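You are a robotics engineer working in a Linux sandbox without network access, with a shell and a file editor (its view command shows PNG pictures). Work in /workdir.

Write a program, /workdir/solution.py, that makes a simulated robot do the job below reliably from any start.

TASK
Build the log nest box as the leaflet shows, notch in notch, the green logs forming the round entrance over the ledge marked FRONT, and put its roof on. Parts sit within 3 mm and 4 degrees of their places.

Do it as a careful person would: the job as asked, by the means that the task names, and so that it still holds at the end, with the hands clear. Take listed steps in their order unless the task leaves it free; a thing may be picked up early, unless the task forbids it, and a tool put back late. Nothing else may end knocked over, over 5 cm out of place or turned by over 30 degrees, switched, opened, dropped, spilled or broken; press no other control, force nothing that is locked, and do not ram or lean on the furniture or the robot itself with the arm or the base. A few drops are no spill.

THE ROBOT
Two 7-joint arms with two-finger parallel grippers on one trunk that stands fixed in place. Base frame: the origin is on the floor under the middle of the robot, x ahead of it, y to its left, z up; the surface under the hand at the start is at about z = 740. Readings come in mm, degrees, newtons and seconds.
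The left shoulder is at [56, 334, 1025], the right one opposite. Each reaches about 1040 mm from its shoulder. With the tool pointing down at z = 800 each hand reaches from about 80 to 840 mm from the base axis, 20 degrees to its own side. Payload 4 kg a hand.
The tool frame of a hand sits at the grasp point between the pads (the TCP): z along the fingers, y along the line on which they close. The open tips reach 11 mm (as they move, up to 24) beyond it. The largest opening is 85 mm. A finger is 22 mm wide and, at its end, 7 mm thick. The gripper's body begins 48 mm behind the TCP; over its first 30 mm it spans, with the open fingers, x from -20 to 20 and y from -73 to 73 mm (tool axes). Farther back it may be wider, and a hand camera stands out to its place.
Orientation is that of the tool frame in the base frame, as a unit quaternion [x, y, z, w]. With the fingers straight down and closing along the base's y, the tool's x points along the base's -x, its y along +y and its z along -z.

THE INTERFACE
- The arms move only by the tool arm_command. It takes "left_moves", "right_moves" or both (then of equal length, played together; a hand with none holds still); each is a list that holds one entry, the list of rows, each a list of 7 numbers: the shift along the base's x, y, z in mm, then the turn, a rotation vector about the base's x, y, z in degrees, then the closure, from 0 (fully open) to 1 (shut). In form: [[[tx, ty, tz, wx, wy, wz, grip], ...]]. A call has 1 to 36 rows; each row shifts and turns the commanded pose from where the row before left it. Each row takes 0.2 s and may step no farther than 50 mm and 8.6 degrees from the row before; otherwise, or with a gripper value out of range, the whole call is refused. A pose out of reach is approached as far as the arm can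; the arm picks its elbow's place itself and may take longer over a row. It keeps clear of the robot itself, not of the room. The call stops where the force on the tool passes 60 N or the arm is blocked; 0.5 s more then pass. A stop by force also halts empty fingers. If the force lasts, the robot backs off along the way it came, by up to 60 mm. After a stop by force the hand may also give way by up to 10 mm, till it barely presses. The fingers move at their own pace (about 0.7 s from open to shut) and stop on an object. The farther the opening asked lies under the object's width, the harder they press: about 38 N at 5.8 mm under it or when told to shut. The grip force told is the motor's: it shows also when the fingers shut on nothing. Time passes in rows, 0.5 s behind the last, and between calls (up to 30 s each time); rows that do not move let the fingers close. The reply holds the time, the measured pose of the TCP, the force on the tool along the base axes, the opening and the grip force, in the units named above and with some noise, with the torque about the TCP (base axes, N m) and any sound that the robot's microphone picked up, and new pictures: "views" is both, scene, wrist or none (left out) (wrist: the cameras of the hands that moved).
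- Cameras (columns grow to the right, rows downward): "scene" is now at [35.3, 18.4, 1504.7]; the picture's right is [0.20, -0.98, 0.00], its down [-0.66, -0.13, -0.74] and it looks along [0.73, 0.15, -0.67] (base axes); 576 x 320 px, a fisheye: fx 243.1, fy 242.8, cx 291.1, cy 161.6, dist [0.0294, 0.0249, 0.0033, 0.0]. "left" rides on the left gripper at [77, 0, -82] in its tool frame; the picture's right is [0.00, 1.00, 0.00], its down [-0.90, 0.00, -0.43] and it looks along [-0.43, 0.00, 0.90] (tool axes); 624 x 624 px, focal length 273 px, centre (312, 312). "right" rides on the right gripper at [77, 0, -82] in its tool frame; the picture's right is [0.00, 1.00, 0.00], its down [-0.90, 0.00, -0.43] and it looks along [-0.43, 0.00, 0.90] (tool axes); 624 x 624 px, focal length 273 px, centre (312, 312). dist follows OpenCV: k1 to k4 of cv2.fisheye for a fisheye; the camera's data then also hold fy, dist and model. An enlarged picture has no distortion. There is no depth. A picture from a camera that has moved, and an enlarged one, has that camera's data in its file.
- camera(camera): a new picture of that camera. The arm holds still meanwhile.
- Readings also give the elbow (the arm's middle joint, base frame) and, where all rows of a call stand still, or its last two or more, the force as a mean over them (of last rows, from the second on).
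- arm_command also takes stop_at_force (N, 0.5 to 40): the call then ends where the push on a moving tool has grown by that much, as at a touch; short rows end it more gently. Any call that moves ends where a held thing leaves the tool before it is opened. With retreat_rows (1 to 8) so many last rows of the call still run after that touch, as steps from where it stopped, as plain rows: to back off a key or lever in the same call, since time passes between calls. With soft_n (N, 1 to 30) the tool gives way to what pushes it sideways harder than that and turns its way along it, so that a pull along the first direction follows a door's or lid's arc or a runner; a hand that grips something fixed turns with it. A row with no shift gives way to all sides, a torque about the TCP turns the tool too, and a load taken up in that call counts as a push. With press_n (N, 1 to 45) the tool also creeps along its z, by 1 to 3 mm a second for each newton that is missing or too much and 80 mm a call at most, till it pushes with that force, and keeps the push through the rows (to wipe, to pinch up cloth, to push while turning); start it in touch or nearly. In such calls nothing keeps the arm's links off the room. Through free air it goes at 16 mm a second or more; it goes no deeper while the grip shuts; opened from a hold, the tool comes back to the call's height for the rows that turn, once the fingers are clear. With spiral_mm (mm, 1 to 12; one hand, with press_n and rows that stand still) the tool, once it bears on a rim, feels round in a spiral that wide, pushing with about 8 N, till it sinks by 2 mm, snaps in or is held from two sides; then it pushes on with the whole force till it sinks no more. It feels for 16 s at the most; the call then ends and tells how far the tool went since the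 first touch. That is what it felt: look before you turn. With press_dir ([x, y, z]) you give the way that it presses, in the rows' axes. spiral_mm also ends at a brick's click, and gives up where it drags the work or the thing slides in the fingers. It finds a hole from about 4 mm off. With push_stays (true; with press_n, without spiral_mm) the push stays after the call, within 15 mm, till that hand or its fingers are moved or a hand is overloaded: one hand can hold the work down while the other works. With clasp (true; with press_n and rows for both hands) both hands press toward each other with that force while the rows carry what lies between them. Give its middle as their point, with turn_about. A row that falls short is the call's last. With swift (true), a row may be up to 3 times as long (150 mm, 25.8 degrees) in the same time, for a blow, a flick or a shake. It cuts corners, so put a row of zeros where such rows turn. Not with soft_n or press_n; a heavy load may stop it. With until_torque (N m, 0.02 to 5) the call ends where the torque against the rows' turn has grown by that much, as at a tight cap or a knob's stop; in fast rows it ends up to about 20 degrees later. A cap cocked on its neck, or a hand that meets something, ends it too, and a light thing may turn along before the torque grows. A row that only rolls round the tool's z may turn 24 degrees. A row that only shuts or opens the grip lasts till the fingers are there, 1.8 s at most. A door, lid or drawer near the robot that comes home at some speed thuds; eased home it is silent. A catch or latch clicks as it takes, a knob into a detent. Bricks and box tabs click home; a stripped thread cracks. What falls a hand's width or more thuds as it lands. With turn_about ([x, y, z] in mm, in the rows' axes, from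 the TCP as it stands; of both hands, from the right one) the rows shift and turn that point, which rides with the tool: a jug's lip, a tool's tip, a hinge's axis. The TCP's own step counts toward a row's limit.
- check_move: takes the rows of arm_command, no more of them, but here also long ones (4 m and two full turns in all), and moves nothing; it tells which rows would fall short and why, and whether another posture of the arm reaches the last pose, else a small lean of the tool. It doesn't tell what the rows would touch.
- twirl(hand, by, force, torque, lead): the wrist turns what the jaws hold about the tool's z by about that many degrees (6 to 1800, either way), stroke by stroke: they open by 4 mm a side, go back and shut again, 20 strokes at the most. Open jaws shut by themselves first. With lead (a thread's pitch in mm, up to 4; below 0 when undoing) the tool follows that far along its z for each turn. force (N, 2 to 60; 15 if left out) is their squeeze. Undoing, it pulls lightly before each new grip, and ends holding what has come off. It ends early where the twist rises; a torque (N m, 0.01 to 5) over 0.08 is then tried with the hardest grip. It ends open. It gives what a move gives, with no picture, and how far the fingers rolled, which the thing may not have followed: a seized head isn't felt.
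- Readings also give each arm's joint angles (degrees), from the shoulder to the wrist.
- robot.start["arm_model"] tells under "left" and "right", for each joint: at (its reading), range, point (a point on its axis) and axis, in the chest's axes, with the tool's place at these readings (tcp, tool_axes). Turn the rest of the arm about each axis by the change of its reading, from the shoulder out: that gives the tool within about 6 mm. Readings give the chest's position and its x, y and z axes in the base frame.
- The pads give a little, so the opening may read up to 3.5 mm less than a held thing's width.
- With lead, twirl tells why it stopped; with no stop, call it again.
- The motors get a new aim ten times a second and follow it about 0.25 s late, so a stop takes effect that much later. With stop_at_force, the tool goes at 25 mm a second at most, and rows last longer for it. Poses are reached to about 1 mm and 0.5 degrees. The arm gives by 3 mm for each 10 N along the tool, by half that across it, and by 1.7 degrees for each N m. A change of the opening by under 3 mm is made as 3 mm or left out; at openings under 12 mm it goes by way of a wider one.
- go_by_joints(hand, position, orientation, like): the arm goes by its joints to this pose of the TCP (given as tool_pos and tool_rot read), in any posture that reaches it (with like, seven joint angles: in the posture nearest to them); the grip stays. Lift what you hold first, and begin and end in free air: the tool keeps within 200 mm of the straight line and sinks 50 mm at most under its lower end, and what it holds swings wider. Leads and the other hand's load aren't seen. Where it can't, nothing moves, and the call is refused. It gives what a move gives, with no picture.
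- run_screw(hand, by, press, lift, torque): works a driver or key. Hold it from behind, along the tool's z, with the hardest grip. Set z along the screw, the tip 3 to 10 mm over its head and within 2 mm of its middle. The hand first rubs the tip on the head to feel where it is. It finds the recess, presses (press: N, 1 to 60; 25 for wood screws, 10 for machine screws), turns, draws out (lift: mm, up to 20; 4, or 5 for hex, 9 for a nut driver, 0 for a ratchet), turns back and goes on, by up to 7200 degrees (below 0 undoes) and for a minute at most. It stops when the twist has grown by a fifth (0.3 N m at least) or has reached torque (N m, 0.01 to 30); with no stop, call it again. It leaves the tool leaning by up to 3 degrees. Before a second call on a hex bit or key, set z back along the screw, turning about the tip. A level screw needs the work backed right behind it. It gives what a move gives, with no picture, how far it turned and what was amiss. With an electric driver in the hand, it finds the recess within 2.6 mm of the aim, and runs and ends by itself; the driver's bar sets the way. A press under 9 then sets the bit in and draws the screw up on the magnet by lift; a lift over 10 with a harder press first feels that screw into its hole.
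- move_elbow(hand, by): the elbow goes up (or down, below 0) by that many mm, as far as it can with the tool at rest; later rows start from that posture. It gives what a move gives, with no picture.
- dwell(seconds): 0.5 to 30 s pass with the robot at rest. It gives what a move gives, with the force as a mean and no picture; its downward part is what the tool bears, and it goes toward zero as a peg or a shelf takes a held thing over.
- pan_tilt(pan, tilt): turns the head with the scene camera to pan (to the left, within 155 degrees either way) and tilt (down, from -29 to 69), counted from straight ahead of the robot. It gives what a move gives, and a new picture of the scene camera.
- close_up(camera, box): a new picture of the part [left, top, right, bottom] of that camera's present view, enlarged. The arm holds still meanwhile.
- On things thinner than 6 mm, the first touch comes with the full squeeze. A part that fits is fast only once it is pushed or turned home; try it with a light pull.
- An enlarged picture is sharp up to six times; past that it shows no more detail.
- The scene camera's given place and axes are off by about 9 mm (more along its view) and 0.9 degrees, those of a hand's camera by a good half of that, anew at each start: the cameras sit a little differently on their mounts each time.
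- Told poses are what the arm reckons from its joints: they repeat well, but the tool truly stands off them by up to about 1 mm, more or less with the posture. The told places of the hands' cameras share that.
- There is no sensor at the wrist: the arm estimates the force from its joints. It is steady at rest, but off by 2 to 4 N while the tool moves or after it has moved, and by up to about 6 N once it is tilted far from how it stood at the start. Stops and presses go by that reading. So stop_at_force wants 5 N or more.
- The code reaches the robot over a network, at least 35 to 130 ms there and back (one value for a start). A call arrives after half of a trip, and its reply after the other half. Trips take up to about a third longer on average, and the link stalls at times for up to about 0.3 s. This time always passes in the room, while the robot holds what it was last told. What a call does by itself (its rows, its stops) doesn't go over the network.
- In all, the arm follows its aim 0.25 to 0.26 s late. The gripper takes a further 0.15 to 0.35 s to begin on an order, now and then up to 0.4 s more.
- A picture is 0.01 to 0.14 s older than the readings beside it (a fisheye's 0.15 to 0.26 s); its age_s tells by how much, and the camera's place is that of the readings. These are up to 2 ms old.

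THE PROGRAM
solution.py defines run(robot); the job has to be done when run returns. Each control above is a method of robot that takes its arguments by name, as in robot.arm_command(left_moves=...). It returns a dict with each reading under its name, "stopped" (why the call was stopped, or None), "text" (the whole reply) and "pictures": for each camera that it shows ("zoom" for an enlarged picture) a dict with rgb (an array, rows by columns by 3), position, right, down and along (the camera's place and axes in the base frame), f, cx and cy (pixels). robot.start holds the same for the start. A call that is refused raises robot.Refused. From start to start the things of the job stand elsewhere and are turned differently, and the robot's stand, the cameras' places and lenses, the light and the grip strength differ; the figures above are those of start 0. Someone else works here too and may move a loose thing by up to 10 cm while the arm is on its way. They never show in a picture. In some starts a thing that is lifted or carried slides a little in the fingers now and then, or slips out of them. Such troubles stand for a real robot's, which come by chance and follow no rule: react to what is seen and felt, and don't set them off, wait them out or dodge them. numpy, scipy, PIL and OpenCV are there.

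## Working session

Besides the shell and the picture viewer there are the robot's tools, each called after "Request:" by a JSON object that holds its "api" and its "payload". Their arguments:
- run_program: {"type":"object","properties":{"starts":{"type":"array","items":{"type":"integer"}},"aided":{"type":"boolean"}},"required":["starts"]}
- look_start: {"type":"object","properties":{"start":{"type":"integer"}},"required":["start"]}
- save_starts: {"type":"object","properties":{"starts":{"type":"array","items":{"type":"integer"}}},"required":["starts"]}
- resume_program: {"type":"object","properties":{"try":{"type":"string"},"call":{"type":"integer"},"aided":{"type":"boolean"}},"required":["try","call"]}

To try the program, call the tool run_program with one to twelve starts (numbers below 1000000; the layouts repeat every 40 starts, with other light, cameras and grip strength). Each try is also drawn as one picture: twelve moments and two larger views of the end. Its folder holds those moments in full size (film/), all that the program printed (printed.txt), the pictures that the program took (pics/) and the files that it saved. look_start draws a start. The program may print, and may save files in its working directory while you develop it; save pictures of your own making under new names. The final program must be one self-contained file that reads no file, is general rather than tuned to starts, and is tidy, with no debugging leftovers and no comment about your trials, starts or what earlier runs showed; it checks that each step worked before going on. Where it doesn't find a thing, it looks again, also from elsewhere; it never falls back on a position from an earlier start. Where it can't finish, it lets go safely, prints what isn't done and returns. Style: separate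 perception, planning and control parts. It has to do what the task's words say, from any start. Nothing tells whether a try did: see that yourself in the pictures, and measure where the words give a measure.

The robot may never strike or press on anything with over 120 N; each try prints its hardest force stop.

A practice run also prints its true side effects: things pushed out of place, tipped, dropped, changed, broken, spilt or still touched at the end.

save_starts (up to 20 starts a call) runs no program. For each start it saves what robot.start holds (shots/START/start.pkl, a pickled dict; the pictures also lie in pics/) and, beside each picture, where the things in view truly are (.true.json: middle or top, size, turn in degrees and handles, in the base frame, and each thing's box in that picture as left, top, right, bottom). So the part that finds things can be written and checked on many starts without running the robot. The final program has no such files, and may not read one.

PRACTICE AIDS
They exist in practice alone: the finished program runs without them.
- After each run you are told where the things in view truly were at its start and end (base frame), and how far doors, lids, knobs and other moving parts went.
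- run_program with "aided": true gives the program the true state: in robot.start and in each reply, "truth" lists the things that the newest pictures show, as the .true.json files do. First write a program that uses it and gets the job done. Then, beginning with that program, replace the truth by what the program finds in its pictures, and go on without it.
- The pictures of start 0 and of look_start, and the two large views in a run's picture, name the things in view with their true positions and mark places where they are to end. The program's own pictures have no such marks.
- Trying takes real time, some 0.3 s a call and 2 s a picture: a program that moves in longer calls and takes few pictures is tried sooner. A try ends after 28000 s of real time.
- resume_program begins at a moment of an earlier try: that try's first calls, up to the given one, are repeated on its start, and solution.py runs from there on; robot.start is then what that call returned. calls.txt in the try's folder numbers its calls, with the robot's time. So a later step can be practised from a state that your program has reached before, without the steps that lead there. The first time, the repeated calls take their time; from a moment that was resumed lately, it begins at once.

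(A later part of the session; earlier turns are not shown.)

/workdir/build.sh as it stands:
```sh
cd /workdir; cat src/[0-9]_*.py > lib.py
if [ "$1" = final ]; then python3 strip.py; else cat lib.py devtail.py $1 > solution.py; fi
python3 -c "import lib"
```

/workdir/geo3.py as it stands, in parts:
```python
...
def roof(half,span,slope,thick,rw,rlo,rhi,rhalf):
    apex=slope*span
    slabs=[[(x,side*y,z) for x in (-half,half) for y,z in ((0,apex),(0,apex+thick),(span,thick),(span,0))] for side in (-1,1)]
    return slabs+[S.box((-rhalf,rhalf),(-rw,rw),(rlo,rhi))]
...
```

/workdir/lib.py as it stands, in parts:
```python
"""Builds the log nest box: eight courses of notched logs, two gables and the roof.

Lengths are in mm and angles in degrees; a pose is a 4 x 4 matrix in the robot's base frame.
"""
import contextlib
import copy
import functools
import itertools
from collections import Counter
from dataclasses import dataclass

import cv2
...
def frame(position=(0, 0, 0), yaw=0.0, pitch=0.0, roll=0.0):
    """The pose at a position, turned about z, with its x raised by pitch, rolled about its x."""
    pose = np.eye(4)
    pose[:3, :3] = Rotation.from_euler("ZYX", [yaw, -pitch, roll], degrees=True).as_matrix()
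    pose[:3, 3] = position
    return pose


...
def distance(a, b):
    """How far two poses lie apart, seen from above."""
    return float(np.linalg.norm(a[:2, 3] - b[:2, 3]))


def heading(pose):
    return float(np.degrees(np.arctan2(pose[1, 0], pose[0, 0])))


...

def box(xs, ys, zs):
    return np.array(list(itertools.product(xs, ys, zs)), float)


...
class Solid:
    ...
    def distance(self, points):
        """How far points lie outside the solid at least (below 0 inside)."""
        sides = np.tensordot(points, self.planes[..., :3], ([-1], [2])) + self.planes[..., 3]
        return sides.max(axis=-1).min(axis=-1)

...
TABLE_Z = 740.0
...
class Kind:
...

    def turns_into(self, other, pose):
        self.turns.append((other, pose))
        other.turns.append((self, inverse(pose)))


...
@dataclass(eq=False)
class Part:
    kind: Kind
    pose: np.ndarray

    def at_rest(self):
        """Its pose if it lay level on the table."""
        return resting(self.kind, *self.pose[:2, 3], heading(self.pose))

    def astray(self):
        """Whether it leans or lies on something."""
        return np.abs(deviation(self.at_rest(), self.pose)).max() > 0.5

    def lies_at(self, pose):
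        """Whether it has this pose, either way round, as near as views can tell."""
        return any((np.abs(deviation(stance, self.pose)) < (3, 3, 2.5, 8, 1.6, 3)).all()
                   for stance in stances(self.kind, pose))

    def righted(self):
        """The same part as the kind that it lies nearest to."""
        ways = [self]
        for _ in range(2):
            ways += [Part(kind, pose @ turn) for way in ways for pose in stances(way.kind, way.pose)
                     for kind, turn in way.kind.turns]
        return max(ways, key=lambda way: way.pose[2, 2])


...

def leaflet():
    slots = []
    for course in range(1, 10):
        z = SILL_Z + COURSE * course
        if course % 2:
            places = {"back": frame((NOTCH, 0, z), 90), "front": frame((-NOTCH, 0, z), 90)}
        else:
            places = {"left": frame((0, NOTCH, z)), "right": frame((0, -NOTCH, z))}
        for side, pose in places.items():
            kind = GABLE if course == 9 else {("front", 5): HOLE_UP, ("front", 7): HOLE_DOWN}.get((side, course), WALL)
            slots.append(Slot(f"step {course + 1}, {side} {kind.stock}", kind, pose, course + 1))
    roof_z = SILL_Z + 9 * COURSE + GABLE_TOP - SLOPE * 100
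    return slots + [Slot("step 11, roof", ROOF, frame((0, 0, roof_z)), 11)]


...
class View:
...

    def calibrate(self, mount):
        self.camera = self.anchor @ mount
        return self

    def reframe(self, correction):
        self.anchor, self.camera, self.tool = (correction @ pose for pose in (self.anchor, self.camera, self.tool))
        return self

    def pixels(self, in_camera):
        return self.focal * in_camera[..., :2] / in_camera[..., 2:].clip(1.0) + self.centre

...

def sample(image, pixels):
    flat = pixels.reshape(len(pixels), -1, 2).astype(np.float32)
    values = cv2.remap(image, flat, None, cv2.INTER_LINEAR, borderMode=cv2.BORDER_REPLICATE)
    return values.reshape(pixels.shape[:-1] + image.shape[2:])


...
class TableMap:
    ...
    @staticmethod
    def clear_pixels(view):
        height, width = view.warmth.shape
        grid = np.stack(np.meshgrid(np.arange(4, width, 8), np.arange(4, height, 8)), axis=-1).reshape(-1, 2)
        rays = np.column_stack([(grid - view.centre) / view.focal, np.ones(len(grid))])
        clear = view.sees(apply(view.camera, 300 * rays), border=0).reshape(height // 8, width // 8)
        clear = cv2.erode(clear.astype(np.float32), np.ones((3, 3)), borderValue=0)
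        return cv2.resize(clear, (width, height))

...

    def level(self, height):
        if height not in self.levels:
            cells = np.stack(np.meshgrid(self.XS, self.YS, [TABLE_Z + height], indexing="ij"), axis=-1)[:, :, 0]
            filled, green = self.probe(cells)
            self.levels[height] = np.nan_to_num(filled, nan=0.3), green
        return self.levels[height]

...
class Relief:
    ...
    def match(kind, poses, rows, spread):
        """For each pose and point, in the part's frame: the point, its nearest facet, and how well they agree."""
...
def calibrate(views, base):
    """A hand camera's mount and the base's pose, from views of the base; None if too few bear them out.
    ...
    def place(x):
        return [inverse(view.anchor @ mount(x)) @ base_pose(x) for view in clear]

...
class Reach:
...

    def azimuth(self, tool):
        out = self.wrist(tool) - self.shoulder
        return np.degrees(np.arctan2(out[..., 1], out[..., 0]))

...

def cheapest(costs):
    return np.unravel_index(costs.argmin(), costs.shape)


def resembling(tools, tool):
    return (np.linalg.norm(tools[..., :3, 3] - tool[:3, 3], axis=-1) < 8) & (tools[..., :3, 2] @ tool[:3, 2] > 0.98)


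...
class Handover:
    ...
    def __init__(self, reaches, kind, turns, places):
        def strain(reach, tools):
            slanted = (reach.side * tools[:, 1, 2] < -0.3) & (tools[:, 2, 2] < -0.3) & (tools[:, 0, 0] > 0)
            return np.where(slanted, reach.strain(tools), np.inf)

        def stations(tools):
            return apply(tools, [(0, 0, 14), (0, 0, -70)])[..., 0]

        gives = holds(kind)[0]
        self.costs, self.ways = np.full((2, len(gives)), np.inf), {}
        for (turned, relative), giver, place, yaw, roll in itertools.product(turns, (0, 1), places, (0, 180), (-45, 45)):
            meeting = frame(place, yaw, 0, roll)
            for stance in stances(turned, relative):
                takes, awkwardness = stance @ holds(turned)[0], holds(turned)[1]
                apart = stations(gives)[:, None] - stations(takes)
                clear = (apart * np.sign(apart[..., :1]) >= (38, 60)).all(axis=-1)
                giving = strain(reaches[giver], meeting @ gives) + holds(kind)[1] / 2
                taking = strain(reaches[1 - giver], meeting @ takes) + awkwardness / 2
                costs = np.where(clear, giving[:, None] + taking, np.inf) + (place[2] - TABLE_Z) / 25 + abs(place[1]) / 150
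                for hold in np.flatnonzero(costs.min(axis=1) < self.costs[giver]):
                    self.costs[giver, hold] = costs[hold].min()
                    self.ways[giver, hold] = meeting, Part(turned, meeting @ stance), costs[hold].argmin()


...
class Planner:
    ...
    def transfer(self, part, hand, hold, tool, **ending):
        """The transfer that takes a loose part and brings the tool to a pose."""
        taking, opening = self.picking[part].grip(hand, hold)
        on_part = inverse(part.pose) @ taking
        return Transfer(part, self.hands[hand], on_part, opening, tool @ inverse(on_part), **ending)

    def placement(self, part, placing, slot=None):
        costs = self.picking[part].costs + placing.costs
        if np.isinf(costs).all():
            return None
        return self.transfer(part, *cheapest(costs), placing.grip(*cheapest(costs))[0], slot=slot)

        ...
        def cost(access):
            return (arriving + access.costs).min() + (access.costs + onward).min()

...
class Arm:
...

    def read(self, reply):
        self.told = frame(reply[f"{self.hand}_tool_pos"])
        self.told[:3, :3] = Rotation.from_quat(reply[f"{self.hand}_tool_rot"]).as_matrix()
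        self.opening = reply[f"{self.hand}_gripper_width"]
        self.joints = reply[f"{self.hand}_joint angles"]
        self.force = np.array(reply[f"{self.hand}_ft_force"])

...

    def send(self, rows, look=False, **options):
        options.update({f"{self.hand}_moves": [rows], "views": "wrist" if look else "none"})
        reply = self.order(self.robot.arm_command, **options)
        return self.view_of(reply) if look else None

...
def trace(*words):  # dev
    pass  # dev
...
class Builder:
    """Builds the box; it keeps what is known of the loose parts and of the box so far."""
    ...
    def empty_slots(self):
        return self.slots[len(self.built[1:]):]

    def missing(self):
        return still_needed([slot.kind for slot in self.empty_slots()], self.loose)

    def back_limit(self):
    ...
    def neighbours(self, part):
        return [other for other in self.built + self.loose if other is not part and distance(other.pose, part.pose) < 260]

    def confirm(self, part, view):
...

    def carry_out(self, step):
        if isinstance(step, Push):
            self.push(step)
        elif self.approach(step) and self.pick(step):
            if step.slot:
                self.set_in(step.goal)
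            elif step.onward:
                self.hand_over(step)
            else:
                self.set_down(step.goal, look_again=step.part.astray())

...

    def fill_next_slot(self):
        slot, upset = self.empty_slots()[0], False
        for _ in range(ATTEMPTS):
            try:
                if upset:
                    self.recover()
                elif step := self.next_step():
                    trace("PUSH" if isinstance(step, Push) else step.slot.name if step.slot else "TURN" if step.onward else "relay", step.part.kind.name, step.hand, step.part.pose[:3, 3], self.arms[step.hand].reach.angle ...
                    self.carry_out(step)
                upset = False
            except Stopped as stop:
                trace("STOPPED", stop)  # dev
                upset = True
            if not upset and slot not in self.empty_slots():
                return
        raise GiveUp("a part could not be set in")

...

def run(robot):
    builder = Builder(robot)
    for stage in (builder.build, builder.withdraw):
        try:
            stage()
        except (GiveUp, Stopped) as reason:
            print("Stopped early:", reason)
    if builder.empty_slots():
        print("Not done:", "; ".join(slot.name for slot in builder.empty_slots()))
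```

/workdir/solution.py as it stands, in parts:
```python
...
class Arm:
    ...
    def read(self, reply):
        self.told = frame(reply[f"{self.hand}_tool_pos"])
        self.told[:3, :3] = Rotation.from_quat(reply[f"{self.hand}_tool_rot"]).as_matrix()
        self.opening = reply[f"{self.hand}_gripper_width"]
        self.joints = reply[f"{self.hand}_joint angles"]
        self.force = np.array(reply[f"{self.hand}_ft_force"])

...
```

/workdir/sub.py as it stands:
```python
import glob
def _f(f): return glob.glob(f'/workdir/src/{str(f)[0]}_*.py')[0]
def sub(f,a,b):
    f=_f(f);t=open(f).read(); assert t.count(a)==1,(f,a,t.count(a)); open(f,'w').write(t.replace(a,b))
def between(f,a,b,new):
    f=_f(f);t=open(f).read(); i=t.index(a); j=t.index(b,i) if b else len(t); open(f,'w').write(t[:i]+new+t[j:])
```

```bash
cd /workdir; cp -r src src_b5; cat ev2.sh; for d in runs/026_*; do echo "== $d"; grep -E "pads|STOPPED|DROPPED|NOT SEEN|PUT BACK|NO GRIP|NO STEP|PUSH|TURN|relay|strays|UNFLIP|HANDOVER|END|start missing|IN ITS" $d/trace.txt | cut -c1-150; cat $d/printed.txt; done
```

```text
# compact events: sh ev2.sh DIR [from] [to]
awk -v a=${2:-0} -v b=${3:-99999} '$1>=a && $1<=b' runs/$1/trace.txt | grep -E "FORCED|found [a-zA-Z]|strays|PUSH|pushed|NO GRIP|NO STEP|STOPPED (stopped|[^f])|IN ITS|NOT SEEN|clue|END|PUT|relay|TURN|${4:-XXXX}" | sed -E 's/ +/ /g; s/\[ /[/g; s/\. / /g; s/\.\]/]/g; s/stopped in row//; s/; the commanded.*//' | cut -c1-${5:-135}
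== runs/026_start126
12 pads [-0.1  0.1  0.2] 4.5
23 pads [ 0.4 -0.1 -0.3] 4.94
23 start missing []
108 NOT SEEN IN SLOT
220 END 369 MB 48 s cpu
== runs/026_start127
12 pads [ 0.2  0.3 -1.2] 4.35
23 pads [-0.2 -0.4  0.1] 5.02
23 start missing []
155 NOT SEEN IN SLOT
180 relay wall right [ 585.2 -411.1  756. ] [  0.4   0.  180. ] [27.  0. 15.] 36.0 [ 594.6 -250.1  756. ]
227 END 369 MB 52 s cpu
== runs/026_start128
12 pads [-0.8  0.1 -0.3] 3.74
23 pads [0.2 0.  0.3] 4.77
23 start missing []
163 relay wall right [ 535.4 -310.   756. ] [  0.6   0.  180. ] [73. -0. 15.] 27.0 [ 636.4 -419.3  756. ]
212 END 368 MB 51 s cpu
== runs/026_start129
12 pads [-0.2 -0.2  0.8] 4.71
23 pads [ 0.2 -0.5  0.4] 5.16
23 start missing []
201 END 369 MB 45 s cpu
== runs/026_start130
12 pads [-0.3 -0.1  1.2] 4.73
23 pads [ 0.4 -0.1  0.7] 3.19
23 start missing []
203 END 369 MB 47 s cpu
== runs/026_start131
12 pads [-0.2 -0.1  0.2] 4.71
23 pads [0.2 0.4 0.2] 4.05
23 start missing []
221 END 368 MB 48 s cpu
== runs/026_start132
12 pads [-0.6  0.7  0.3] 3.22
23 pads [ 0.2 -0.5  0.6] 4.69
23 start missing []
29 STOPPED stopped in row 6 (right hand): the held thing left the tool; the commanded pose is now the measured one
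29 DROPPED at [603.4  63.4 832.2]
46 TURN WALLFLAT right [576.4 107.9 750. ] [ 12.7   0.  180. ] [-74.   -0.   16.5] 48.0 [694.4  -0.  828.2]
56 HANDOVER True 19.9 [ 1.2  0.2 -0.5  0.1  0.1 -0.2] [-0.6  0.3  0. ] [-1.4 -0.2 -0.8]
89 STOPPED stopped in row 6 (left hand): the held thing left the tool; the commanded pose is now the measured one
89 DROPPED at [731.5 257.9 818.6]
105 relay wall left [740.2 309.1 756. ] [  4.7  20.  180. ] [19.2  0.  31.3] 36.0 [725.  209.6 756. ]
114 TURN WALLFLAT left [729.3 274.2 750. ] [  1.7  10.  180. ] [-32.3  -0.   18. ] 48.0 [694.4  -0.  844.5]
123 HANDOVER True 19.9 [ 1.5  0.5  0.3 -0.1 -0.  -0.1] [-0.7 -2.   0.1] [ 0.4 -0.3 -1.6]
213 STOPPED stopped in row 10 (left hand): the held thing left the tool; the commanded pose is now the measured one
213 DROPPED at [687.1 265.  872.8]
229 TURN WALLFLAT left [687.2 282.3 750. ] [ -5.2  10.  180. ] [-32.3   0.   18. ] 48.0 [594.4 270.  828. ]
238 HANDOVER True 19.9 [ 0.5  0.3  0.8 -0.  -0.   0.2] [-2.7 -0.9  0.1] [-1.  -0.1 -0.5]
348 END 368 MB 71 s cpu
== runs/026_start7
3 UNFLIP right [-13.   13.7   0.   93.8   0.3  72.3  13.1] [ 0.2  0.  -0.4 -0.3 -0.1  0.2]
13 pads [0.6 0.7 0.8] 4.81
24 pads [ 0.6  0.4 -0.5] 4.9
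24 start missing []
166 relay wall right [ 584.6 -411.6  756. ] [  0.3  -0.  180. ] [27.  0. 15.] 36.0 [ 595.2 -250.5  756. ]
213 END 368 MB 50 s cpu
```

```bash
cd /workdir && grep -B7 -A4 "NOT SEEN" runs/026_start12[67]/trace.txt | cut -d/ -f3- | cut -c1-150; cat > t71.py <<'E'
import re,glob,numpy as np,sys
np.set_printoptions(precision=2,suppress=True,linewidth=200,floatmode='fixed',sign=' ')
A=[];Sx=[]
for d in sys.argv[1:]:
  for f in glob.glob(f'runs/{d}*/trace.txt'):
    for l in open(f):
        m=re.match(r'\d+ +check \[(.*?)\] (\S+)',l)
        if m: A.append([*map(float,m[1].split()),float(m[2])])
        m=re.match(r'\d+ +set (\w+) \[(.*?)\]',l)
        if m: Sx.append([*map(float,m[2].split()),m[1]=='True'])
A=np.array(A);Sx=np.array(Sx);print(len(A),A.mean(0),A.std(0));print(np.percentile(A,[0,1,5,95,99,100],axis=0));print('set',Sx.mean(0),Sx.std(0))
E
python3 t71.py 026
```

```text
trace.txt-100   look 0.73 [ 1.2  0.7 -0. ]
trace.txt-101   look 0.78 [-0.3  0.2 -0. ]
trace.txt-103   grip 19.9 [ 0.9 -0.5 -0.2  0.   0.  -0. ] [0.1 0.  2.4]
trace.txt-103   look 0.74 [ 0.2  1.  -0.3]
trace.txt-105     slide [0. 0. 0.] 0.8
trace.txt-106   set False [-0.3 -0.   0.3 -0.2  0.  -0.2] [-1.5  1.2  3.8]
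trace.txt-108   check [-0.2  0.2  1.4 -1.5  1.8 -0.2] 0.79
trace.txt:108 NOT SEEN IN SLOT
trace.txt-123   check [ 0.4  0.1  0.6 -0.2 -0.2  0.1] 0.8
trace.txt-123   check [-0.3  0.   0.5 -0.   0.2 -0.1] 0.83
trace.txt-123 found  missing []
trace.txt-123 step 6, front green log up right [ 554.1 -115.9  756. ] [ -0.8  10.  180. ] [-26.4   0.   16.5] 36.0 
--
trace.txt-147   look 0.79 [ 0.1 -0.4  0. ]
trace.txt-148   look 0.71 [-0.1 -0.1  0. ]
trace.txt-150   grip 20.0 [ 0.1  0.6 -0.5  0.1 -0.1 -0.1] [-0.2  0.5  0.7]
trace.txt-150   look 0.6 [-0.4 -0.7 -0. ]
trace.txt-152     slide [0. 0. 0.] 0.54
trace.txt-153   set False [-0.8 -0.1  0.   0.   0.1 -0.3] [-1.5 -0.3  1.9]
trace.txt-155   check [-0.2 -0.   0.6 -1.5 -1.  -0.2] 0.55
trace.txt:155 NOT SEEN IN SLOT
trace.txt-170   check [-1.6  0.3  0.4  1.   0.1 -0.4] 0.81
trace.txt-170   check [-0.6 -0.2 -0.1  1.   0.  -0. ] 0.82
trace.txt-170 found  missing []
trace.txt-170 step 9, left wall log wall left [779.8 262.4 756. ] [  1.3  20.  180. ] [-4.8 -0.  17.3] 36.0 
156 [ 0.13 -0.13 -0.11  0.32 -0.01 -0.01  0.75] [ 0.46  0.35  0.41  1.45  0.44  0.22  0.09]
[[-1.60 -1.30 -0.90 -3.20 -1.20 -0.80  0.55]
 [-0.84 -1.00 -0.90 -2.73 -1.00 -0.60  0.57]
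 [-0.62 -0.60 -0.80 -2.02 -0.62 -0.40  0.63]
 [ 0.80  0.40  0.62  2.70  0.70  0.30  0.94]
 [ 1.00  0.60  0.84  3.29  1.04  0.44  0.96]
 [ 1.10  0.70  1.40  3.70  1.80  0.60  0.97]]
set [ 0.14 -0.08  0.10 -0.01 -0.03  0.02  0.01] [ 0.42  0.40  0.54  0.14  0.14  0.17  0.08]
```

```bash
cd /workdir && cat strip.py; sh build.sh final; wc -l solution.py; python3 -m pyflakes solution.py 2>&1 | head; python3 - <<'E'
import ast
t=ast.parse(open('/workdir/solution.py').read())
for n in ast.walk(t):
    if isinstance(n,(ast.Module,ast.ClassDef)):
        for f in n.body:
            if isinstance(f,(ast.FunctionDef,ast.ClassDef)) and not ast.get_docstring(f) and f.name!='__init__': print(getattr(n,'name',''),f.name,f.end_lineno-f.lineno,end='; ')
E
sh build.sh
```

```text
import re
t=open('lib.py').read()
t=''.join(l for l in t.splitlines(True) if not l.rstrip().endswith('# dev'))
t=re.sub(r'\n{4,}','\n\n\n',t).rstrip()+'\n'
open('solution.py','w').write(t)
print('lines',t.count('\n'),'long',[i+1 for i,l in enumerate(t.splitlines()) if len(l)>120])
lines 2075 long [1245, 1253, 1798]
2075 solution.py
python3.13: No module named pyflakes
 inverse 1;  raised 1;  heading 1;  wrap 1;  box 1;  gable_pieces 2;  make_base 3;  Part 23;  leaflet 12;  sample 3;  shapes_of 1;  cheapest 1;  resembling 1;  run 8; Kind turns_into 2; View calibrate 2; View reframe 2; View pixels 1; TableMap clear_pixels 6; TableMap level 5; Reach wrist 1; Reach azimuth 2; Planner placement 4; Planner others 1; Arm read 5; Arm pose 1; Arm view_of 2; Arm send 3; Arm rise 1; Arm grip 2; Grasp holding 1; Builder empty_slots 1; Builder missing 1; Builder back_limit 1; Builder neighbours 1; Builder note_filled 1; Builder carry_out 9; Builder fill_next_slot 13; Builder build 5; 
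```

```bash
cd /workdir && cat > e1.py <<'E'
from sub import *
sub(0,'''two gables and the roof.

''','''two gables and the roof.

The file has six parts, each of which uses only those before it:
  geometry     poses and convex solids
  the kit      the parts' shapes, the leaflet's plan and the gripper
  perception   calibrates the hand cameras, and finds the base and the parts in their pictures
  planning     chooses which part goes where next, with which hand and hold, and by which way
  control      moves an arm, and lets a held part into its place by feel
  the job      ties these together, checks each step, and makes good drops and moved parts

''')
sub(1,'''def heading(pose):
''','''def heading(pose):
    """The way that a pose's x points, seen from above."""
''')
sub(1,'''def box(xs, ys, zs):
''','''def box(xs, ys, zs):
    """All points with these coordinates; with two of each, the corners of a box."""
''')
sub(2,'''class Part:
''','''class Part:
    """A part of the kit and where it is."""
''')
sub(2,'''def leaflet():
''','''def leaflet():
    """The slots in the order in which the leaflet fills them, from the first course on the base to the roof."""
''')
sub(2,'''    def turns_into(self, other, pose):
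''','''    def turns_into(self, other, pose):
        """Notes that a quarter turn makes this kind the other one, and the other way round."""
''')
sub(3,'''    def calibrate(self, mount):
''','''    def calibrate(self, mount):
        """Places the camera by the mount that was found for it."""
''')
sub(3,'''    def reframe(self, correction):
''','''    def reframe(self, correction):
        """Brings the view from its arm's reckoning into the one that both arms share."""
''')
sub(3,'''def sample(image, pixels):
''','''def sample(image, pixels):
    """An image's values at an array of places between its pixels."""
''')
sub(3,'''    def clear_pixels(view):
''','''    def clear_pixels(view):
        """1 where the gripper doesn't block a view, else 0."""
''')
sub(3,'''    def level(self, height):
''','''    def level(self, height):
        """How surely each cell is filled at a height above the table, and how green it is."""
''')
sub(4,'''def cheapest(costs):
''','''def cheapest(costs):
    """The indices of the least cost."""
''')
sub(4,'''def resembling(tools, tool):
''','''def resembling(tools, tool):
    """Which of the tool poses are much the same as the given one."""
''')
sub(4,'''    def azimuth(self, tool):
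''','''    def azimuth(self, tool):
        """The way from the shoulder to the wrist, seen from above."""
''')
sub(4,'''    def placement(self, part, placing, slot=None):
''','''    def placement(self, part, placing, slot=None):
        """The cheapest transfer of a loose part to the place of an access, if there is one."""
''')
sub(4,'''        for (turned, relative), giver, place, yaw, roll in itertools.product(turns, (0, 1), places, (0, 180), (-45, 45)):
            meeting = frame(place, yaw, 0, roll)
''','''        meetings = [frame(place, yaw, 0, roll) for place in places for yaw in (0, 180) for roll in (-45, 45)]
        for (turned, relative), giver, meeting in itertools.product(turns, (0, 1), meetings):
            detour = (meeting[2, 3] - TABLE_Z) / 25 + abs(meeting[1, 3]) / 150
''')
sub(4,'''np.inf) + (place[2] - TABLE_Z) / 25 + abs(place[1]) / 150
''','''np.inf) + detour
''')
sub(5,'''    def read(self, reply):
''','''    def read(self, reply):
        """Takes over the arm's readings from a reply."""
''')
sub(5,'''    def send(self, rows, look=False, **options):
''','''    def send(self, rows, look=False, **options):
        """Plays rows; with look, it gives the view from their end."""
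''')
sub(6,'''    def missing(self):
''','''    def missing(self):
        """The kinds that the empty slots need and that aren't known to lie anywhere."""
''')
sub(6,'''        return [other for other in self.built + self.loose if other is not part and distance(other.pose, part.pose) < 260]
''','''        others = [other for other in self.built + self.loose if other is not part]
        return [other for other in others if distance(other.pose, part.pose) < 260]
''')
sub(6,'''    def carry_out(self, step):
''','''    def carry_out(self, step):
        """Does a planned push or transfer."""
''')
sub(6,'''    def fill_next_slot(self):
''','''    def fill_next_slot(self):
        """Plans and does steps until the first empty slot is filled, recovering from what goes wrong."""
''')
between(6,'def run(robot):',None,'''def completed(stage):
    """Runs a stage of the job and tells whether it came to its end."""
    try:
        stage()
    except Exception as reason:     # whatever it is, the hands still have to let go and get clear
        print(f"Stopped early ({type(reason).__name__}): {reason}")
        import traceback; trace("EXCEPTION", traceback.format_exc())  # dev
        return False
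    return True


def run(robot):
    """Builds the box and takes the hands away; prints what isn't done."""
    builder = Builder(robot)
    completed(builder.build)
    if not any(completed(builder.withdraw) for _ in range(3)):
        print("Not done: getting the hands clear")
    if builder.empty_slots():
        print("Not done:", "; ".join(slot.name for slot in builder.empty_slots()))
''')
E
python3 e1.py; sh build.sh final; sh build.sh
```

```text
lines 2113 long []
```

Request:
{"api": "run_program", "payload": {"starts": [133,134,135,136,137,138,139,160,161]}}

```text
start 133: the program ran to its end; ended at 567 s after 222 calls; force stops 0; side effects: none; picture: runs/027_start133/film.png
truly, at the start (base frame, mm): wall log middle [594.0, 175.0, 756.0], turned -178.0 degrees; wall log middle [595.0, 242.0, 756.0], turned -12.0 degrees; wall log middle [566.0, 309.0, 756.0], turned 5.0 degrees; wall log middle [588.0, 361.0, 756.0], turned 6.0 degrees; wall log middle [586.0, 421.0, 756.0], turned 3.0 degrees; wall log middle [574.0, 496.0, 756.0], turned 8.0 degrees; wall log middle [784.0, 191.0, 756.0], turned -19.0 degrees; wall log middle [796.0, 261.0, 756.0], turned -3.0 degrees; entrance log middle [607.0, -72.0, 756.0], turned 4.0 degrees; wall log middle [825.0, 322.0, 756.0], turned -1.0 degrees; wall log middle [770.0, 364.0, 756.0], turned -3.0 degrees; wall log middle [854.0, 406.0, 756.0], turned 1.0 degrees; entrance log middle [578.0, -149.0, 756.0], turned -4.0 degrees; wall log middle [777.0, 488.0, 756.0], turned 5.0 degrees; wall log middle [587.0, -201.0, 756.0], turned -4.0 degrees; wall log middle [569.0, -272.0, 756.0], turned 3.0 degrees
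truly, at the end (base frame, mm): wall log middle [658.0, 50.0, 805.0], turned -90.0 degrees; wall log middle [715.0, 108.0, 854.0], turned 0.0 degrees; wall log middle [715.0, -9.0, 854.0], turned 0.0 degrees; wall log middle [657.0, 50.0, 772.0], turned -90.0 degrees; entrance log middle [658.0, 50.0, 837.0], turned 90.0 degrees; wall log middle [716.0, -8.0, 886.0], turned 0.0 degrees; wall log middle [716.0, 108.0, 886.0], turned 0.0 degrees; entrance log middle [657.0, 50.0, 870.0], turned -90.0 degrees; gable middle [657.0, 49.0, 922.0], turned 90.0 degrees; nest box roof middle [715.0, 50.0, 941.0], turned -90.0 degrees

start 134: the program ran to its end; ended at 600 s after 221 calls; force stops 0; side effects: none; picture: runs/027_start134/film.png
truly, at the start (base frame, mm): wall log middle [534.0, 163.0, 756.0], turned 2.0 degrees; wall log middle [527.0, 217.0, 756.0], turned -3.0 degrees; wall log middle [524.0, 269.0, 756.0], turned -4.0 degrees; wall log middle [518.0, 320.0, 756.0], turned 3.0 degrees; wall log middle [538.0, 363.0, 756.0], turned 2.0 degrees; wall log middle [582.0, 476.0, 756.0], turned 0.0 degrees; wall log middle [727.0, 133.0, 756.0], turned -7.0 degrees; wall log middle [755.0, 186.0, 756.0], turned 1.0 degrees; entrance log middle [533.0, -127.0, 756.0], turned -6.0 degrees; wall log middle [769.0, 249.0, 756.0], turned -5.0 degrees; wall log middle [747.0, 303.0, 756.0], turned -7.0 degrees; wall log middle [770.0, 363.0, 756.0], turned 10.0 degrees; entrance log middle [529.0, -204.0, 756.0], turned -2.0 degrees; wall log middle [771.0, 443.0, 756.0], turned 13.0 degrees; wall log middle [540.0, -263.0, 756.0], turned -5.0 degrees; wall log middle [537.0, -315.0, 756.0], turned 4.0 degrees
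truly, at the end (base frame, mm): wall log middle [723.0, 0.0, 772.0], turned 90.0 degrees; wall log middle [723.0, 0.0, 837.0], turned 90.0 degrees; wall log middle [723.0, 0.0, 870.0], turned 90.0 degrees; wall log middle [665.0, 58.0, 886.0], turned 0.0 degrees; wall log middle [665.0, 58.0, 854.0], turned 0.0 degrees; wall log middle [607.0, 0.0, 772.0], turned -90.0 degrees; wall log middle [665.0, 58.0, 789.0], turned 0.0 degrees; entrance log middle [607.0, 0.0, 837.0], turned 90.0 degrees; wall log middle [607.0, 1.0, 805.0], turned -90.0 degrees; wall log middle [665.0, 58.0, 821.0], turned 0.0 degrees; entrance log middle [607.0, 0.0, 870.0], turned -90.0 degrees; wall log middle [665.0, -57.0, 886.0], turned 0.0 degrees; gable middle [607.0, 0.0, 922.0], turned 90.0 degrees; nest box roof middle [665.0, 0.0, 940.0], turned -89.0 degrees

start 135: the program ran to its end; ended at 527 s after 201 calls; force stops 0; side effects: none; picture: runs/027_start135/film.png
truly, at the start (base frame, mm): wall log middle [536.0, 236.0, 756.0], turned -7.0 degrees; wall log middle [526.0, 301.0, 756.0], turned -8.0 degrees; wall log middle [534.0, 358.0, 756.0], turned 7.0 degrees; wall log middle [535.0, 411.0, 756.0], turned 0.0 degrees; wall log middle [542.0, 474.0, 756.0], turned 3.0 degrees; wall log middle [588.0, 566.0, 756.0], turned -4.0 degrees; wall log middle [726.0, 259.0, 756.0], turned 8.0 degrees; wall log middle [717.0, 310.0, 756.0], turned 179.0 degrees; entrance log middle [568.0, -44.0, 756.0], turned -16.0 degrees; wall log middle [741.0, 359.0, 756.0], turned -6.0 degrees; wall log middle [719.0, 420.0, 756.0], turned -2.0 degrees; wall log middle [730.0, 463.0, 756.0], turned 1.0 degrees; entrance log middle [535.0, -107.0, 756.0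], turned -1.0 degrees; wall log middle [779.0, 527.0, 756.0], turned 9.0 degrees; wall log middle [575.0, -157.0, 756.0], turned 9.0 degrees; wall log middle [541.0, -212.0, 756.0], turned -5.0 degrees
truly, at the end (base frame, mm): wall log middle [607.0, 100.0, 772.0], turned 90.0 degrees; wall log middle [666.0, 41.0, 789.0], turned 0.0 degrees; wall log middle [666.0, 158.0, 821.0], turned 0.0 degrees; wall log middle [665.0, 42.0, 821.0], turned 0.0 degrees; wall log middle [665.0, 158.0, 854.0], turned 0.0 degrees; wall log middle [666.0, 42.0, 886.0], turned 0.0 degrees; wall log middle [666.0, 158.0, 789.0], turned 180.0 degrees; entrance log middle [608.0, 100.0, 837.0], turned -90.0 degrees; wall log middle [665.0, 42.0, 854.0], turned 0.0 degrees; entrance log middle [608.0, 100.0, 870.0], turned -90.0 degrees; wall log middle [666.0, 158.0, 886.0], turned 0.0 degrees; wall log middle [608.0, 100.0, 805.0], turned 90.0 degrees; gable middle [724.0, 100.0, 922.0], turned -90.0 degrees; gable middle [608.0, 100.0, 922.0], turned 90.0 degrees; nest box roof middle [666.0, 100.0, 940.0], turned -90.0 degrees

start 136: the program ran to its end; ended at 519 s after 200 calls; force stops 0; side effects: none; picture: runs/027_start136/film.png
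truly, at the start (base frame, mm): wall log middle [539.0, 257.0, 756.0], turned -9.0 degrees; wall log middle [522.0, 313.0, 756.0], turned -4.0 degrees; wall log middle [513.0, 367.0, 756.0], turned -3.0 degrees; wall log middle [535.0, 411.0, 756.0], turned 0.0 degrees; wall log middle [511.0, 459.0, 756.0], turned -7.0 degrees; wall log middle [515.0, 536.0, 756.0], turned 2.0 degrees; wall log middle [740.0, 250.0, 756.0], turned -10.0 degrees; wall log middle [770.0, 315.0, 756.0], turned -2.0 degrees; entrance log middle [523.0, -30.0, 756.0], turned 1.0 degrees; wall log middle [818.0, 365.0, 756.0], turned 4.0 degrees; wall log middle [719.0, 417.0, 756.0], turned 1.0 degrees; wall log middle [696.0, 469.0, 756.0], turned 5.0 degrees; entrance log middle [516.0, -91.0, 756.0], turned 8.0 degrees; wall log middle [699.0, 567.0, 756.0], turned 7.0 degrees; wall log middle [515.0, -166.0, 756.0], turned -6.0 degrees; wall log middle [518.0, -215.0, 756.0], turned 2.0 degrees
truly, at the end (base frame, mm): wall log middle [608.0, 100.0, 772.0], turned -90.0 degrees; wall log middle [666.0, 158.0, 789.0], turned 0.0 degrees; wall log middle [608.0, 100.0, 805.0], turned -90.0 degrees; wall log middle [666.0, 42.0, 821.0], turned 0.0 degrees; wall log middle [666.0, 158.0, 854.0], turned 0.0 degrees; wall log middle [666.0, 158.0, 886.0], turned 0.0 degrees; entrance log middle [607.0, 101.0, 837.0], turned 90.0 degrees; wall log middle [666.0, 158.0, 821.0], turned 0.0 degrees; wall log middle [665.0, 42.0, 854.0], turned 0.0 degrees; entrance log middle [608.0, 100.0, 870.0], turned -90.0 degrees; wall log middle [666.0, 42.0, 886.0], turned 0.0 degrees; wall log middle [666.0, 42.0, 789.0], turned 0.0 degrees; gable middle [723.0, 101.0, 922.0], turned -90.0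 degrees; gable middle [607.0, 100.0, 922.0], turned 90.0 degrees; nest box roof middle [666.0, 100.0, 940.0], turned -90.0 degrees

start 137: the program ran to its end; ended at 536 s after 203 calls; force stops 0; side effects: none; picture: runs/027_start137/film.png
truly, at the start (base frame, mm): wall log middle [544.0, 81.0, 756.0], turned -6.0 degrees; wall log middle [530.0, 139.0, 756.0], turned -7.0 degrees; wall log middle [534.0, 196.0, 756.0], turned 5.0 degrees; wall log middle [545.0, 260.0, 756.0], turned -13.0 degrees; wall log middle [525.0, 322.0, 756.0], turned -4.0 degrees; wall log middle [541.0, 393.0, 756.0], turned -13.0 degrees; wall log middle [761.0, 91.0, 756.0], turned 10.0 degrees; wall log middle [741.0, 151.0, 756.0], turned -3.0 degrees; entrance log middle [522.0, -180.0, 756.0], turned 4.0 degrees; wall log middle [737.0, 207.0, 756.0], turned 3.0 degrees; wall log middle [743.0, 257.0, 756.0], turned 4.0 degrees; wall log middle [857.0, 316.0, 756.0], turned 1.0 degrees; entrance log middle [535.0, -257.0, 756.0], turned -1.0 degrees; wall log middle [747.0, 403.0, 756.0], turned 6.0 degrees; wall log middle [529.0, -300.0, 756.0], turned -3.0 degrees; wall log middle [516.0, -363.0, 756.0], turned 14.0 degrees
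truly, at the end (base frame, mm): wall log middle [723.0, -50.0, 870.0], turned 90.0 degrees; wall log middle [607.0, -50.0, 772.0], turned -90.0 degrees; wall log middle [607.0, -50.0, 805.0], turned -90.0 degrees; entrance log middle [608.0, -50.0, 837.0], turned -90.0 degrees; wall log middle [666.0, -108.0, 789.0], turned 0.0 degrees; wall log middle [665.0, -108.0, 854.0], turned 0.0 degrees; entrance log middle [607.0, -50.0, 870.0], turned 90.0 degrees; wall log middle [665.0, 8.0, 886.0], turned 0.0 degrees; wall log middle [665.0, -108.0, 886.0], turned 0.0 degrees; wall log middle [665.0, -109.0, 821.0], turned 0.0 degrees; gable middle [607.0, -50.0, 922.0], turned 90.0 degrees; nest box roof middle [665.0, -50.0, 940.0], turned -90.0 degrees

start 138: the program ran to its end; ended at 1390 s after 408 calls; force stops 0; side effects: none; picture: runs/027_start138/film.png
truly, at the start (base frame, mm): wall log middle [542.0, 137.0, 756.0], turned 19.0 degrees; wall log middle [537.0, 207.0, 756.0], turned -4.0 degrees; wall log middle [531.0, 256.0, 756.0], turned -2.0 degrees; wall log middle [538.0, 322.0, 756.0], turned 2.0 degrees; wall log middle [519.0, 368.0, 756.0], turned -2.0 degrees; wall log middle [537.0, 434.0, 756.0], turned -1.0 degrees; wall log middle [738.0, 154.0, 756.0], turned -3.0 degrees; wall log middle [724.0, 216.0, 756.0], turned 2.0 degrees; entrance log middle [527.0, -153.0, 756.0], turned -5.0 degrees; wall log middle [736.0, 264.0, 756.0], turned 7.0 degrees; wall log middle [728.0, 315.0, 756.0], turned -4.0 degrees; wall log middle [730.0, 363.0, 756.0], turned 1.0 degrees; entrance log middle [569.0, -198.0, 756.0], turned 0.0 degrees; wall log middle [787.0, 428.0, 756.0], turned 2.0 degrees; wall log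 middle [510.0, -257.0, 756.0], turned -6.0 degrees; wall log middle [518.0, -308.0, 756.0], turned -5.0 degrees
truly, at the end (base frame, mm): wall log middle [666.0, -58.0, 789.0], turned 0.0 degrees; wall log middle [537.0, 207.0, 756.0], turned -4.0 degrees; wall log middle [724.0, 0.0, 772.0], turned 90.0 degrees; wall log middle [538.0, 322.0, 756.0], turned 2.0 degrees; wall log middle [519.0, 368.0, 756.0], turned -2.0 degrees; wall log middle [537.0, 434.0, 756.0], turned -1.0 degrees; wall log middle [608.0, 0.0, 772.0], turned -90.0 degrees; wall log middle [666.0, 58.0, 789.0], turned 0.0 degrees; entrance log middle [527.0, -153.0, 756.0], turned -5.0 degrees; wall log middle [736.0, 264.0, 756.0], turned 7.0 degrees; wall log middle [728.0, 315.0, 756.0], turned -4.0 degrees; wall log middle [730.0, 363.0, 756.0], turned 1.0 degrees; entrance log middle [569.0, -198.0, 756.0], turned 0.0 degrees; wall log middle [787.0, 428.0, 756.0], turned 2.0 degrees; wall log middle [510.0, -257.0, 756.0], turned -6.0 degrees; wall log middle [518.0, -308.0, 756.0], turned -5.0 degrees
Stopped early (GiveUp): no part that fits is within reach
Not done: step 4, back wall log; step 4, front wall log; step 5, left wall log; step 5, right wall log; step 6, back wall log; step 6, front green log; step 7, left wall log; step 7, right wall log; step 8, back wall log; step 8, front green log; step 9, left wall log; step 9, right wall log; step 10, back gable; step 10, front gable; step 11, roof

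start 139: the program ran to its end; ended at 596 s after 224 calls; force stops 0; side effects: none; picture: runs/027_start139/film.png
truly, at the start (base frame, mm): wall log middle [523.0, 149.0, 756.0], turned 8.0 degrees; wall log middle [510.0, 212.0, 756.0], turned -5.0 degrees; wall log middle [535.0, 259.0, 756.0], turned -1.0 degrees; wall log middle [518.0, 314.0, 756.0], turned 6.0 degrees; wall log middle [528.0, 364.0, 756.0], turned 2.0 degrees; wall log middle [648.0, 470.0, 756.0], turned -8.0 degrees; wall log middle [715.0, 122.0, 756.0], turned 4.0 degrees; wall log middle [760.0, 179.0, 756.0], turned 10.0 degrees; entrance log middle [531.0, -132.0, 756.0], turned -9.0 degrees; wall log middle [740.0, 245.0, 756.0], turned -5.0 degrees; wall log middle [724.0, 300.0, 756.0], turned -4.0 degrees; wall log middle [734.0, 369.0, 756.0], turned -7.0 degrees; entrance log middle [542.0, -212.0, 756.0], turned 6.0 degrees; wall log middle [786.0, 418.0, 756.0], turned 3.0 degrees; wall log middle [528.0, -272.0, 756.0], turned -1.0 degrees; wall log middle [548.0, -329.0, 756.0], turned 3.0 degrees
truly, at the end (base frame, mm): wall log middle [607.0, 1.0, 772.0], turned 90.0 degrees; wall log middle [665.0, -58.0, 789.0], turned 0.0 degrees; wall log middle [666.0, 58.0, 854.0], turned 0.0 degrees; wall log middle [665.0, 58.0, 886.0], turned 1.0 degrees; wall log middle [665.0, 58.0, 789.0], turned 0.0 degrees; entrance log middle [607.0, 0.0, 837.0], turned 90.0 degrees; wall log middle [607.0, 0.0, 805.0], turned -90.0 degrees; wall log middle [665.0, -58.0, 821.0], turned 0.0 degrees; entrance log middle [608.0, 0.0, 870.0], turned 90.0 degrees; wall log middle [665.0, -58.0, 854.0], turned 0.0 degrees; wall log middle [665.0, -58.0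, 886.0], turned 1.0 degrees; gable middle [723.0, 1.0, 922.0], turned 90.0 degrees; gable middle [607.0, -1.0, 922.0], turned -90.0 degrees; nest box roof middle [666.0, 0.0, 940.0], turned -89.0 degrees

start 160: the program ran to its end; ended at 825 s after 320 calls; force stops 0; side effects: none; picture: runs/027_start160/film.png
truly, at the start (base frame, mm): wall log middle [528.0, 248.0, 756.0], turned 4.0 degrees; wall log middle [531.0, 306.0, 756.0], turned -1.0 degrees; wall log middle [518.0, 360.0, 756.0], turned -10.0 degrees; wall log middle [516.0, 424.0, 756.0], turned 0.0 degrees; wall log middle [541.0, 468.0, 756.0], turned -3.0 degrees; wall log middle [515.0, 550.0, 756.0], turned 1.0 degrees; wall log middle [719.0, 229.0, 756.0], turned 11.0 degrees; wall log middle [716.0, 310.0, 756.0], turned 3.0 degrees; entrance log middle [556.0, -48.0, 756.0], turned -12.0 degrees; wall log middle [747.0, 368.0, 756.0], turned -2.0 degrees; wall log middle [711.0, 414.0, 756.0], turned 3.0 degrees; wall log middle [729.0, 465.0, 756.0], turned -2.0 degrees; entrance log middle [544.0, -110.0, 756.0], turned 0.0 degrees; wall log middle [777.0, 514.0, 756.0], turned 7.0 degrees; wall log middle [570.0, -156.0, 756.0], turned -7.0 degrees; wall log middle [573.0, -206.0, 756.0], turned -2.0 degrees
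truly, at the end (base frame, mm): wall log middle [607.0, 100.0, 772.0], turned 90.0 degrees; wall log middle [665.0, 42.0, 789.0], turned 0.0 degrees; wall log middle [608.0, 100.0, 805.0], turned -90.0 degrees; wall log middle [666.0, 158.0, 854.0], turned 0.0 degrees; wall log middle [665.0, 158.0, 886.0], turned 0.0 degrees; wall log middle [665.0, 158.0, 789.0], turned 0.0 degrees; entrance log middle [608.0, 99.0, 837.0], turned 90.0 degrees; wall log middle [666.0, 42.0, 821.0], turned 0.0 degrees; entrance log middle [607.0, 100.0, 870.0], turned 90.0 degrees; wall log middle [666.0, 42.0, 854.0], turned 0.0 degrees; wall log middle [665.0, 158.0, 821.0], turned 0.0 degrees; wall log middle [665.0, 42.0, 886.0], turned 0.0 degrees; gable middle [608.0, 100.0, 922.0], turned -90.0 degrees; gable middle [723.0, 100.0, 922.0], turned -90.0 degrees; nest box roof middle [665.0, 100.0, 940.0], turned -90.0 degrees

start 161: the program ran to its end; ended at 886 s after 327 calls; force stops 0; side effects: none; picture: runs/027_start161/film.png
truly, at the start (base frame, mm): wall log middle [529.0, 204.0, 756.0], turned 8.0 degrees; wall log middle [547.0, 260.0, 756.0], turned -1.0 degrees; wall log middle [531.0, 300.0, 756.0], turned -1.0 degrees; wall log middle [531.0, 349.0, 756.0], turned -171.0 degrees; wall log middle [543.0, 418.0, 756.0], turned 3.0 degrees; wall log middle [533.0, 490.0, 756.0], turned 14.0 degrees; wall log middle [717.0, 192.0, 756.0], turned -8.0 degrees; wall log middle [765.0, 268.0, 756.0], turned -1.0 degrees; entrance log middle [554.0, -70.0, 756.0], turned 7.0 degrees; wall log middle [725.0, 310.0, 756.0], turned 2.0 degrees; wall log middle [815.0, 373.0, 756.0], turned -1.0 degrees; wall log middle [729.0, 424.0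, 756.0], turned -2.0 degrees; entrance log middle [535.0, -172.0, 756.0], turned -3.0 degrees; wall log middle [723.0, 504.0, 756.0], turned -22.0 degrees; wall log middle [527.0, -223.0, 756.0], turned -1.0 degrees; wall log middle [535.0, -261.0, 756.0], turned 0.0 degrees
truly, at the end (base frame, mm): wall log middle [608.0, 49.0, 772.0], turned 90.0 degrees; wall log middle [666.0, -9.0, 854.0], turned 0.0 degrees; wall log middle [666.0, 106.0, 789.0], turned 180.0 degrees; wall log middle [608.0, 47.0, 805.0], turned -90.0 degrees; wall log middle [666.0, 106.0, 821.0], turned 0.0 degrees; wall log middle [666.0, -10.0, 789.0], turned 0.0 degrees; entrance log middle [608.0, 48.0, 837.0], turned 90.0 degrees; wall log middle [666.0, -10.0, 821.0], turned 0.0 degrees; wall log middle [666.0, 107.0, 854.0], turned 0.0 degrees; entrance log middle [608.0, 50.0, 870.0], turned 90.0 degrees; wall log middle [666.0, -8.0, 886.0], turned 0.0 degrees; wall log middle [665.0, 107.0, 886.0], turned 0.0 degrees; gable middle [723.0, 49.0, 922.0], turned -90.0 degrees; gable middle [607.0, 49.0, 922.0], turned 90.0 degrees; nest box roof middle [666.0, 49.0, 940.0], turned -90.0 degrees
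```

```bash
cd /workdir; sh ev2.sh 027_start138 0 9999 "DROPPED|check|step" 170 | head -90
```

```text
39 strays 
50 clue [534 231]
66 strays 
71 clue [918 324]
71 clue [519 -282]
87 strays 
92 clue [534 231]
108 strays 
108 clue [537 345]
123 strays 
123 clue [861 69]
130 strays 
130 step 2, back wall log wall right [531 256.3 756 ] [-1.7 30 180 ] [-7 -0 17.3] 36.0 
140 check [-0.1 -0.5 -0.3 0.6 -0 -0 ] 0.67
140 step 2, front wall log wall left [737.9 155.6 756 ] [-3.1 10 180 ] [-2.4 0 16.5] 36.0 
150 check [0 -0.2 0.2 -1.3 0.5 -0.2] 0.69
150 step 3, left wall log wall left [724.3 217.3 756 ] [1.9 10 180 ] [-2.4 0 16.5] 36.0 
159 check [0.4 -0.2 0.1 3.4 -0.6 -0.1] 0.78
159 step 3, right wall log wall right [542.7 138.1 756 ] [19.1 10 180 ] [-2.4 -0 16.5] 36.0 
166 STOPPED  8 (right hand): the held thing left the tool
166 DROPPED at [646 -27.2 848 ]
182 check [0.2 -0.5 0.4 0.8 0.4 -0.1] 0.66
182 check [-0 0.1 0.2 0.8 -0 -0.1] 0.72
182 strays wall [629 28 800] [-1 21] -1 r1397.84
187 clue [936 -72]
191 strays 
191 clue [861 96]
197 strays 
202 clue [471 -324]
218 strays 
223 clue [537 345]
239 strays wall [730 364 756] [0 -0] -178 r507.83
239 clue [861 51]
246 strays 
246 clue [939 -69]
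250 strays 
255 clue [519 -279]
271 strays 
271 clue [921 318]
271 relay wall right [628.8 28.1 799.9] [-1 -1.2 178.7] [-31.8 0 17.3] 27.0 [574.9 150.3 756 ]
296 strays wall [575 150 756] [-0 -0] -0 r1376.74
307 clue [936 -72]
311 strays 
316 clue [519 -279]
332 strays 
337 clue [537 345]
353 strays 
353 clue [861 48]
360 strays 
360 step 3, right wall log wall left [575.2 150.7 756 ] [-0.2 10 180 ] [-2.4 0 16.5] 36.0 
370 check [0.7 -0.4 -0.1 1.4 -0.4 0.2] 0.65
370 NO STEP
385 check [0.4 -0.4 0.4 -0.3 0 0.2] 0.82
385 check [1.1 -0.1 0.5 1.2 -0.1 0.4] 0.79
385 strays 
396 clue [939 -75]
400 strays 
400 clue [861 33]
407 strays 
408 END 369 MB 449 s cpu
```

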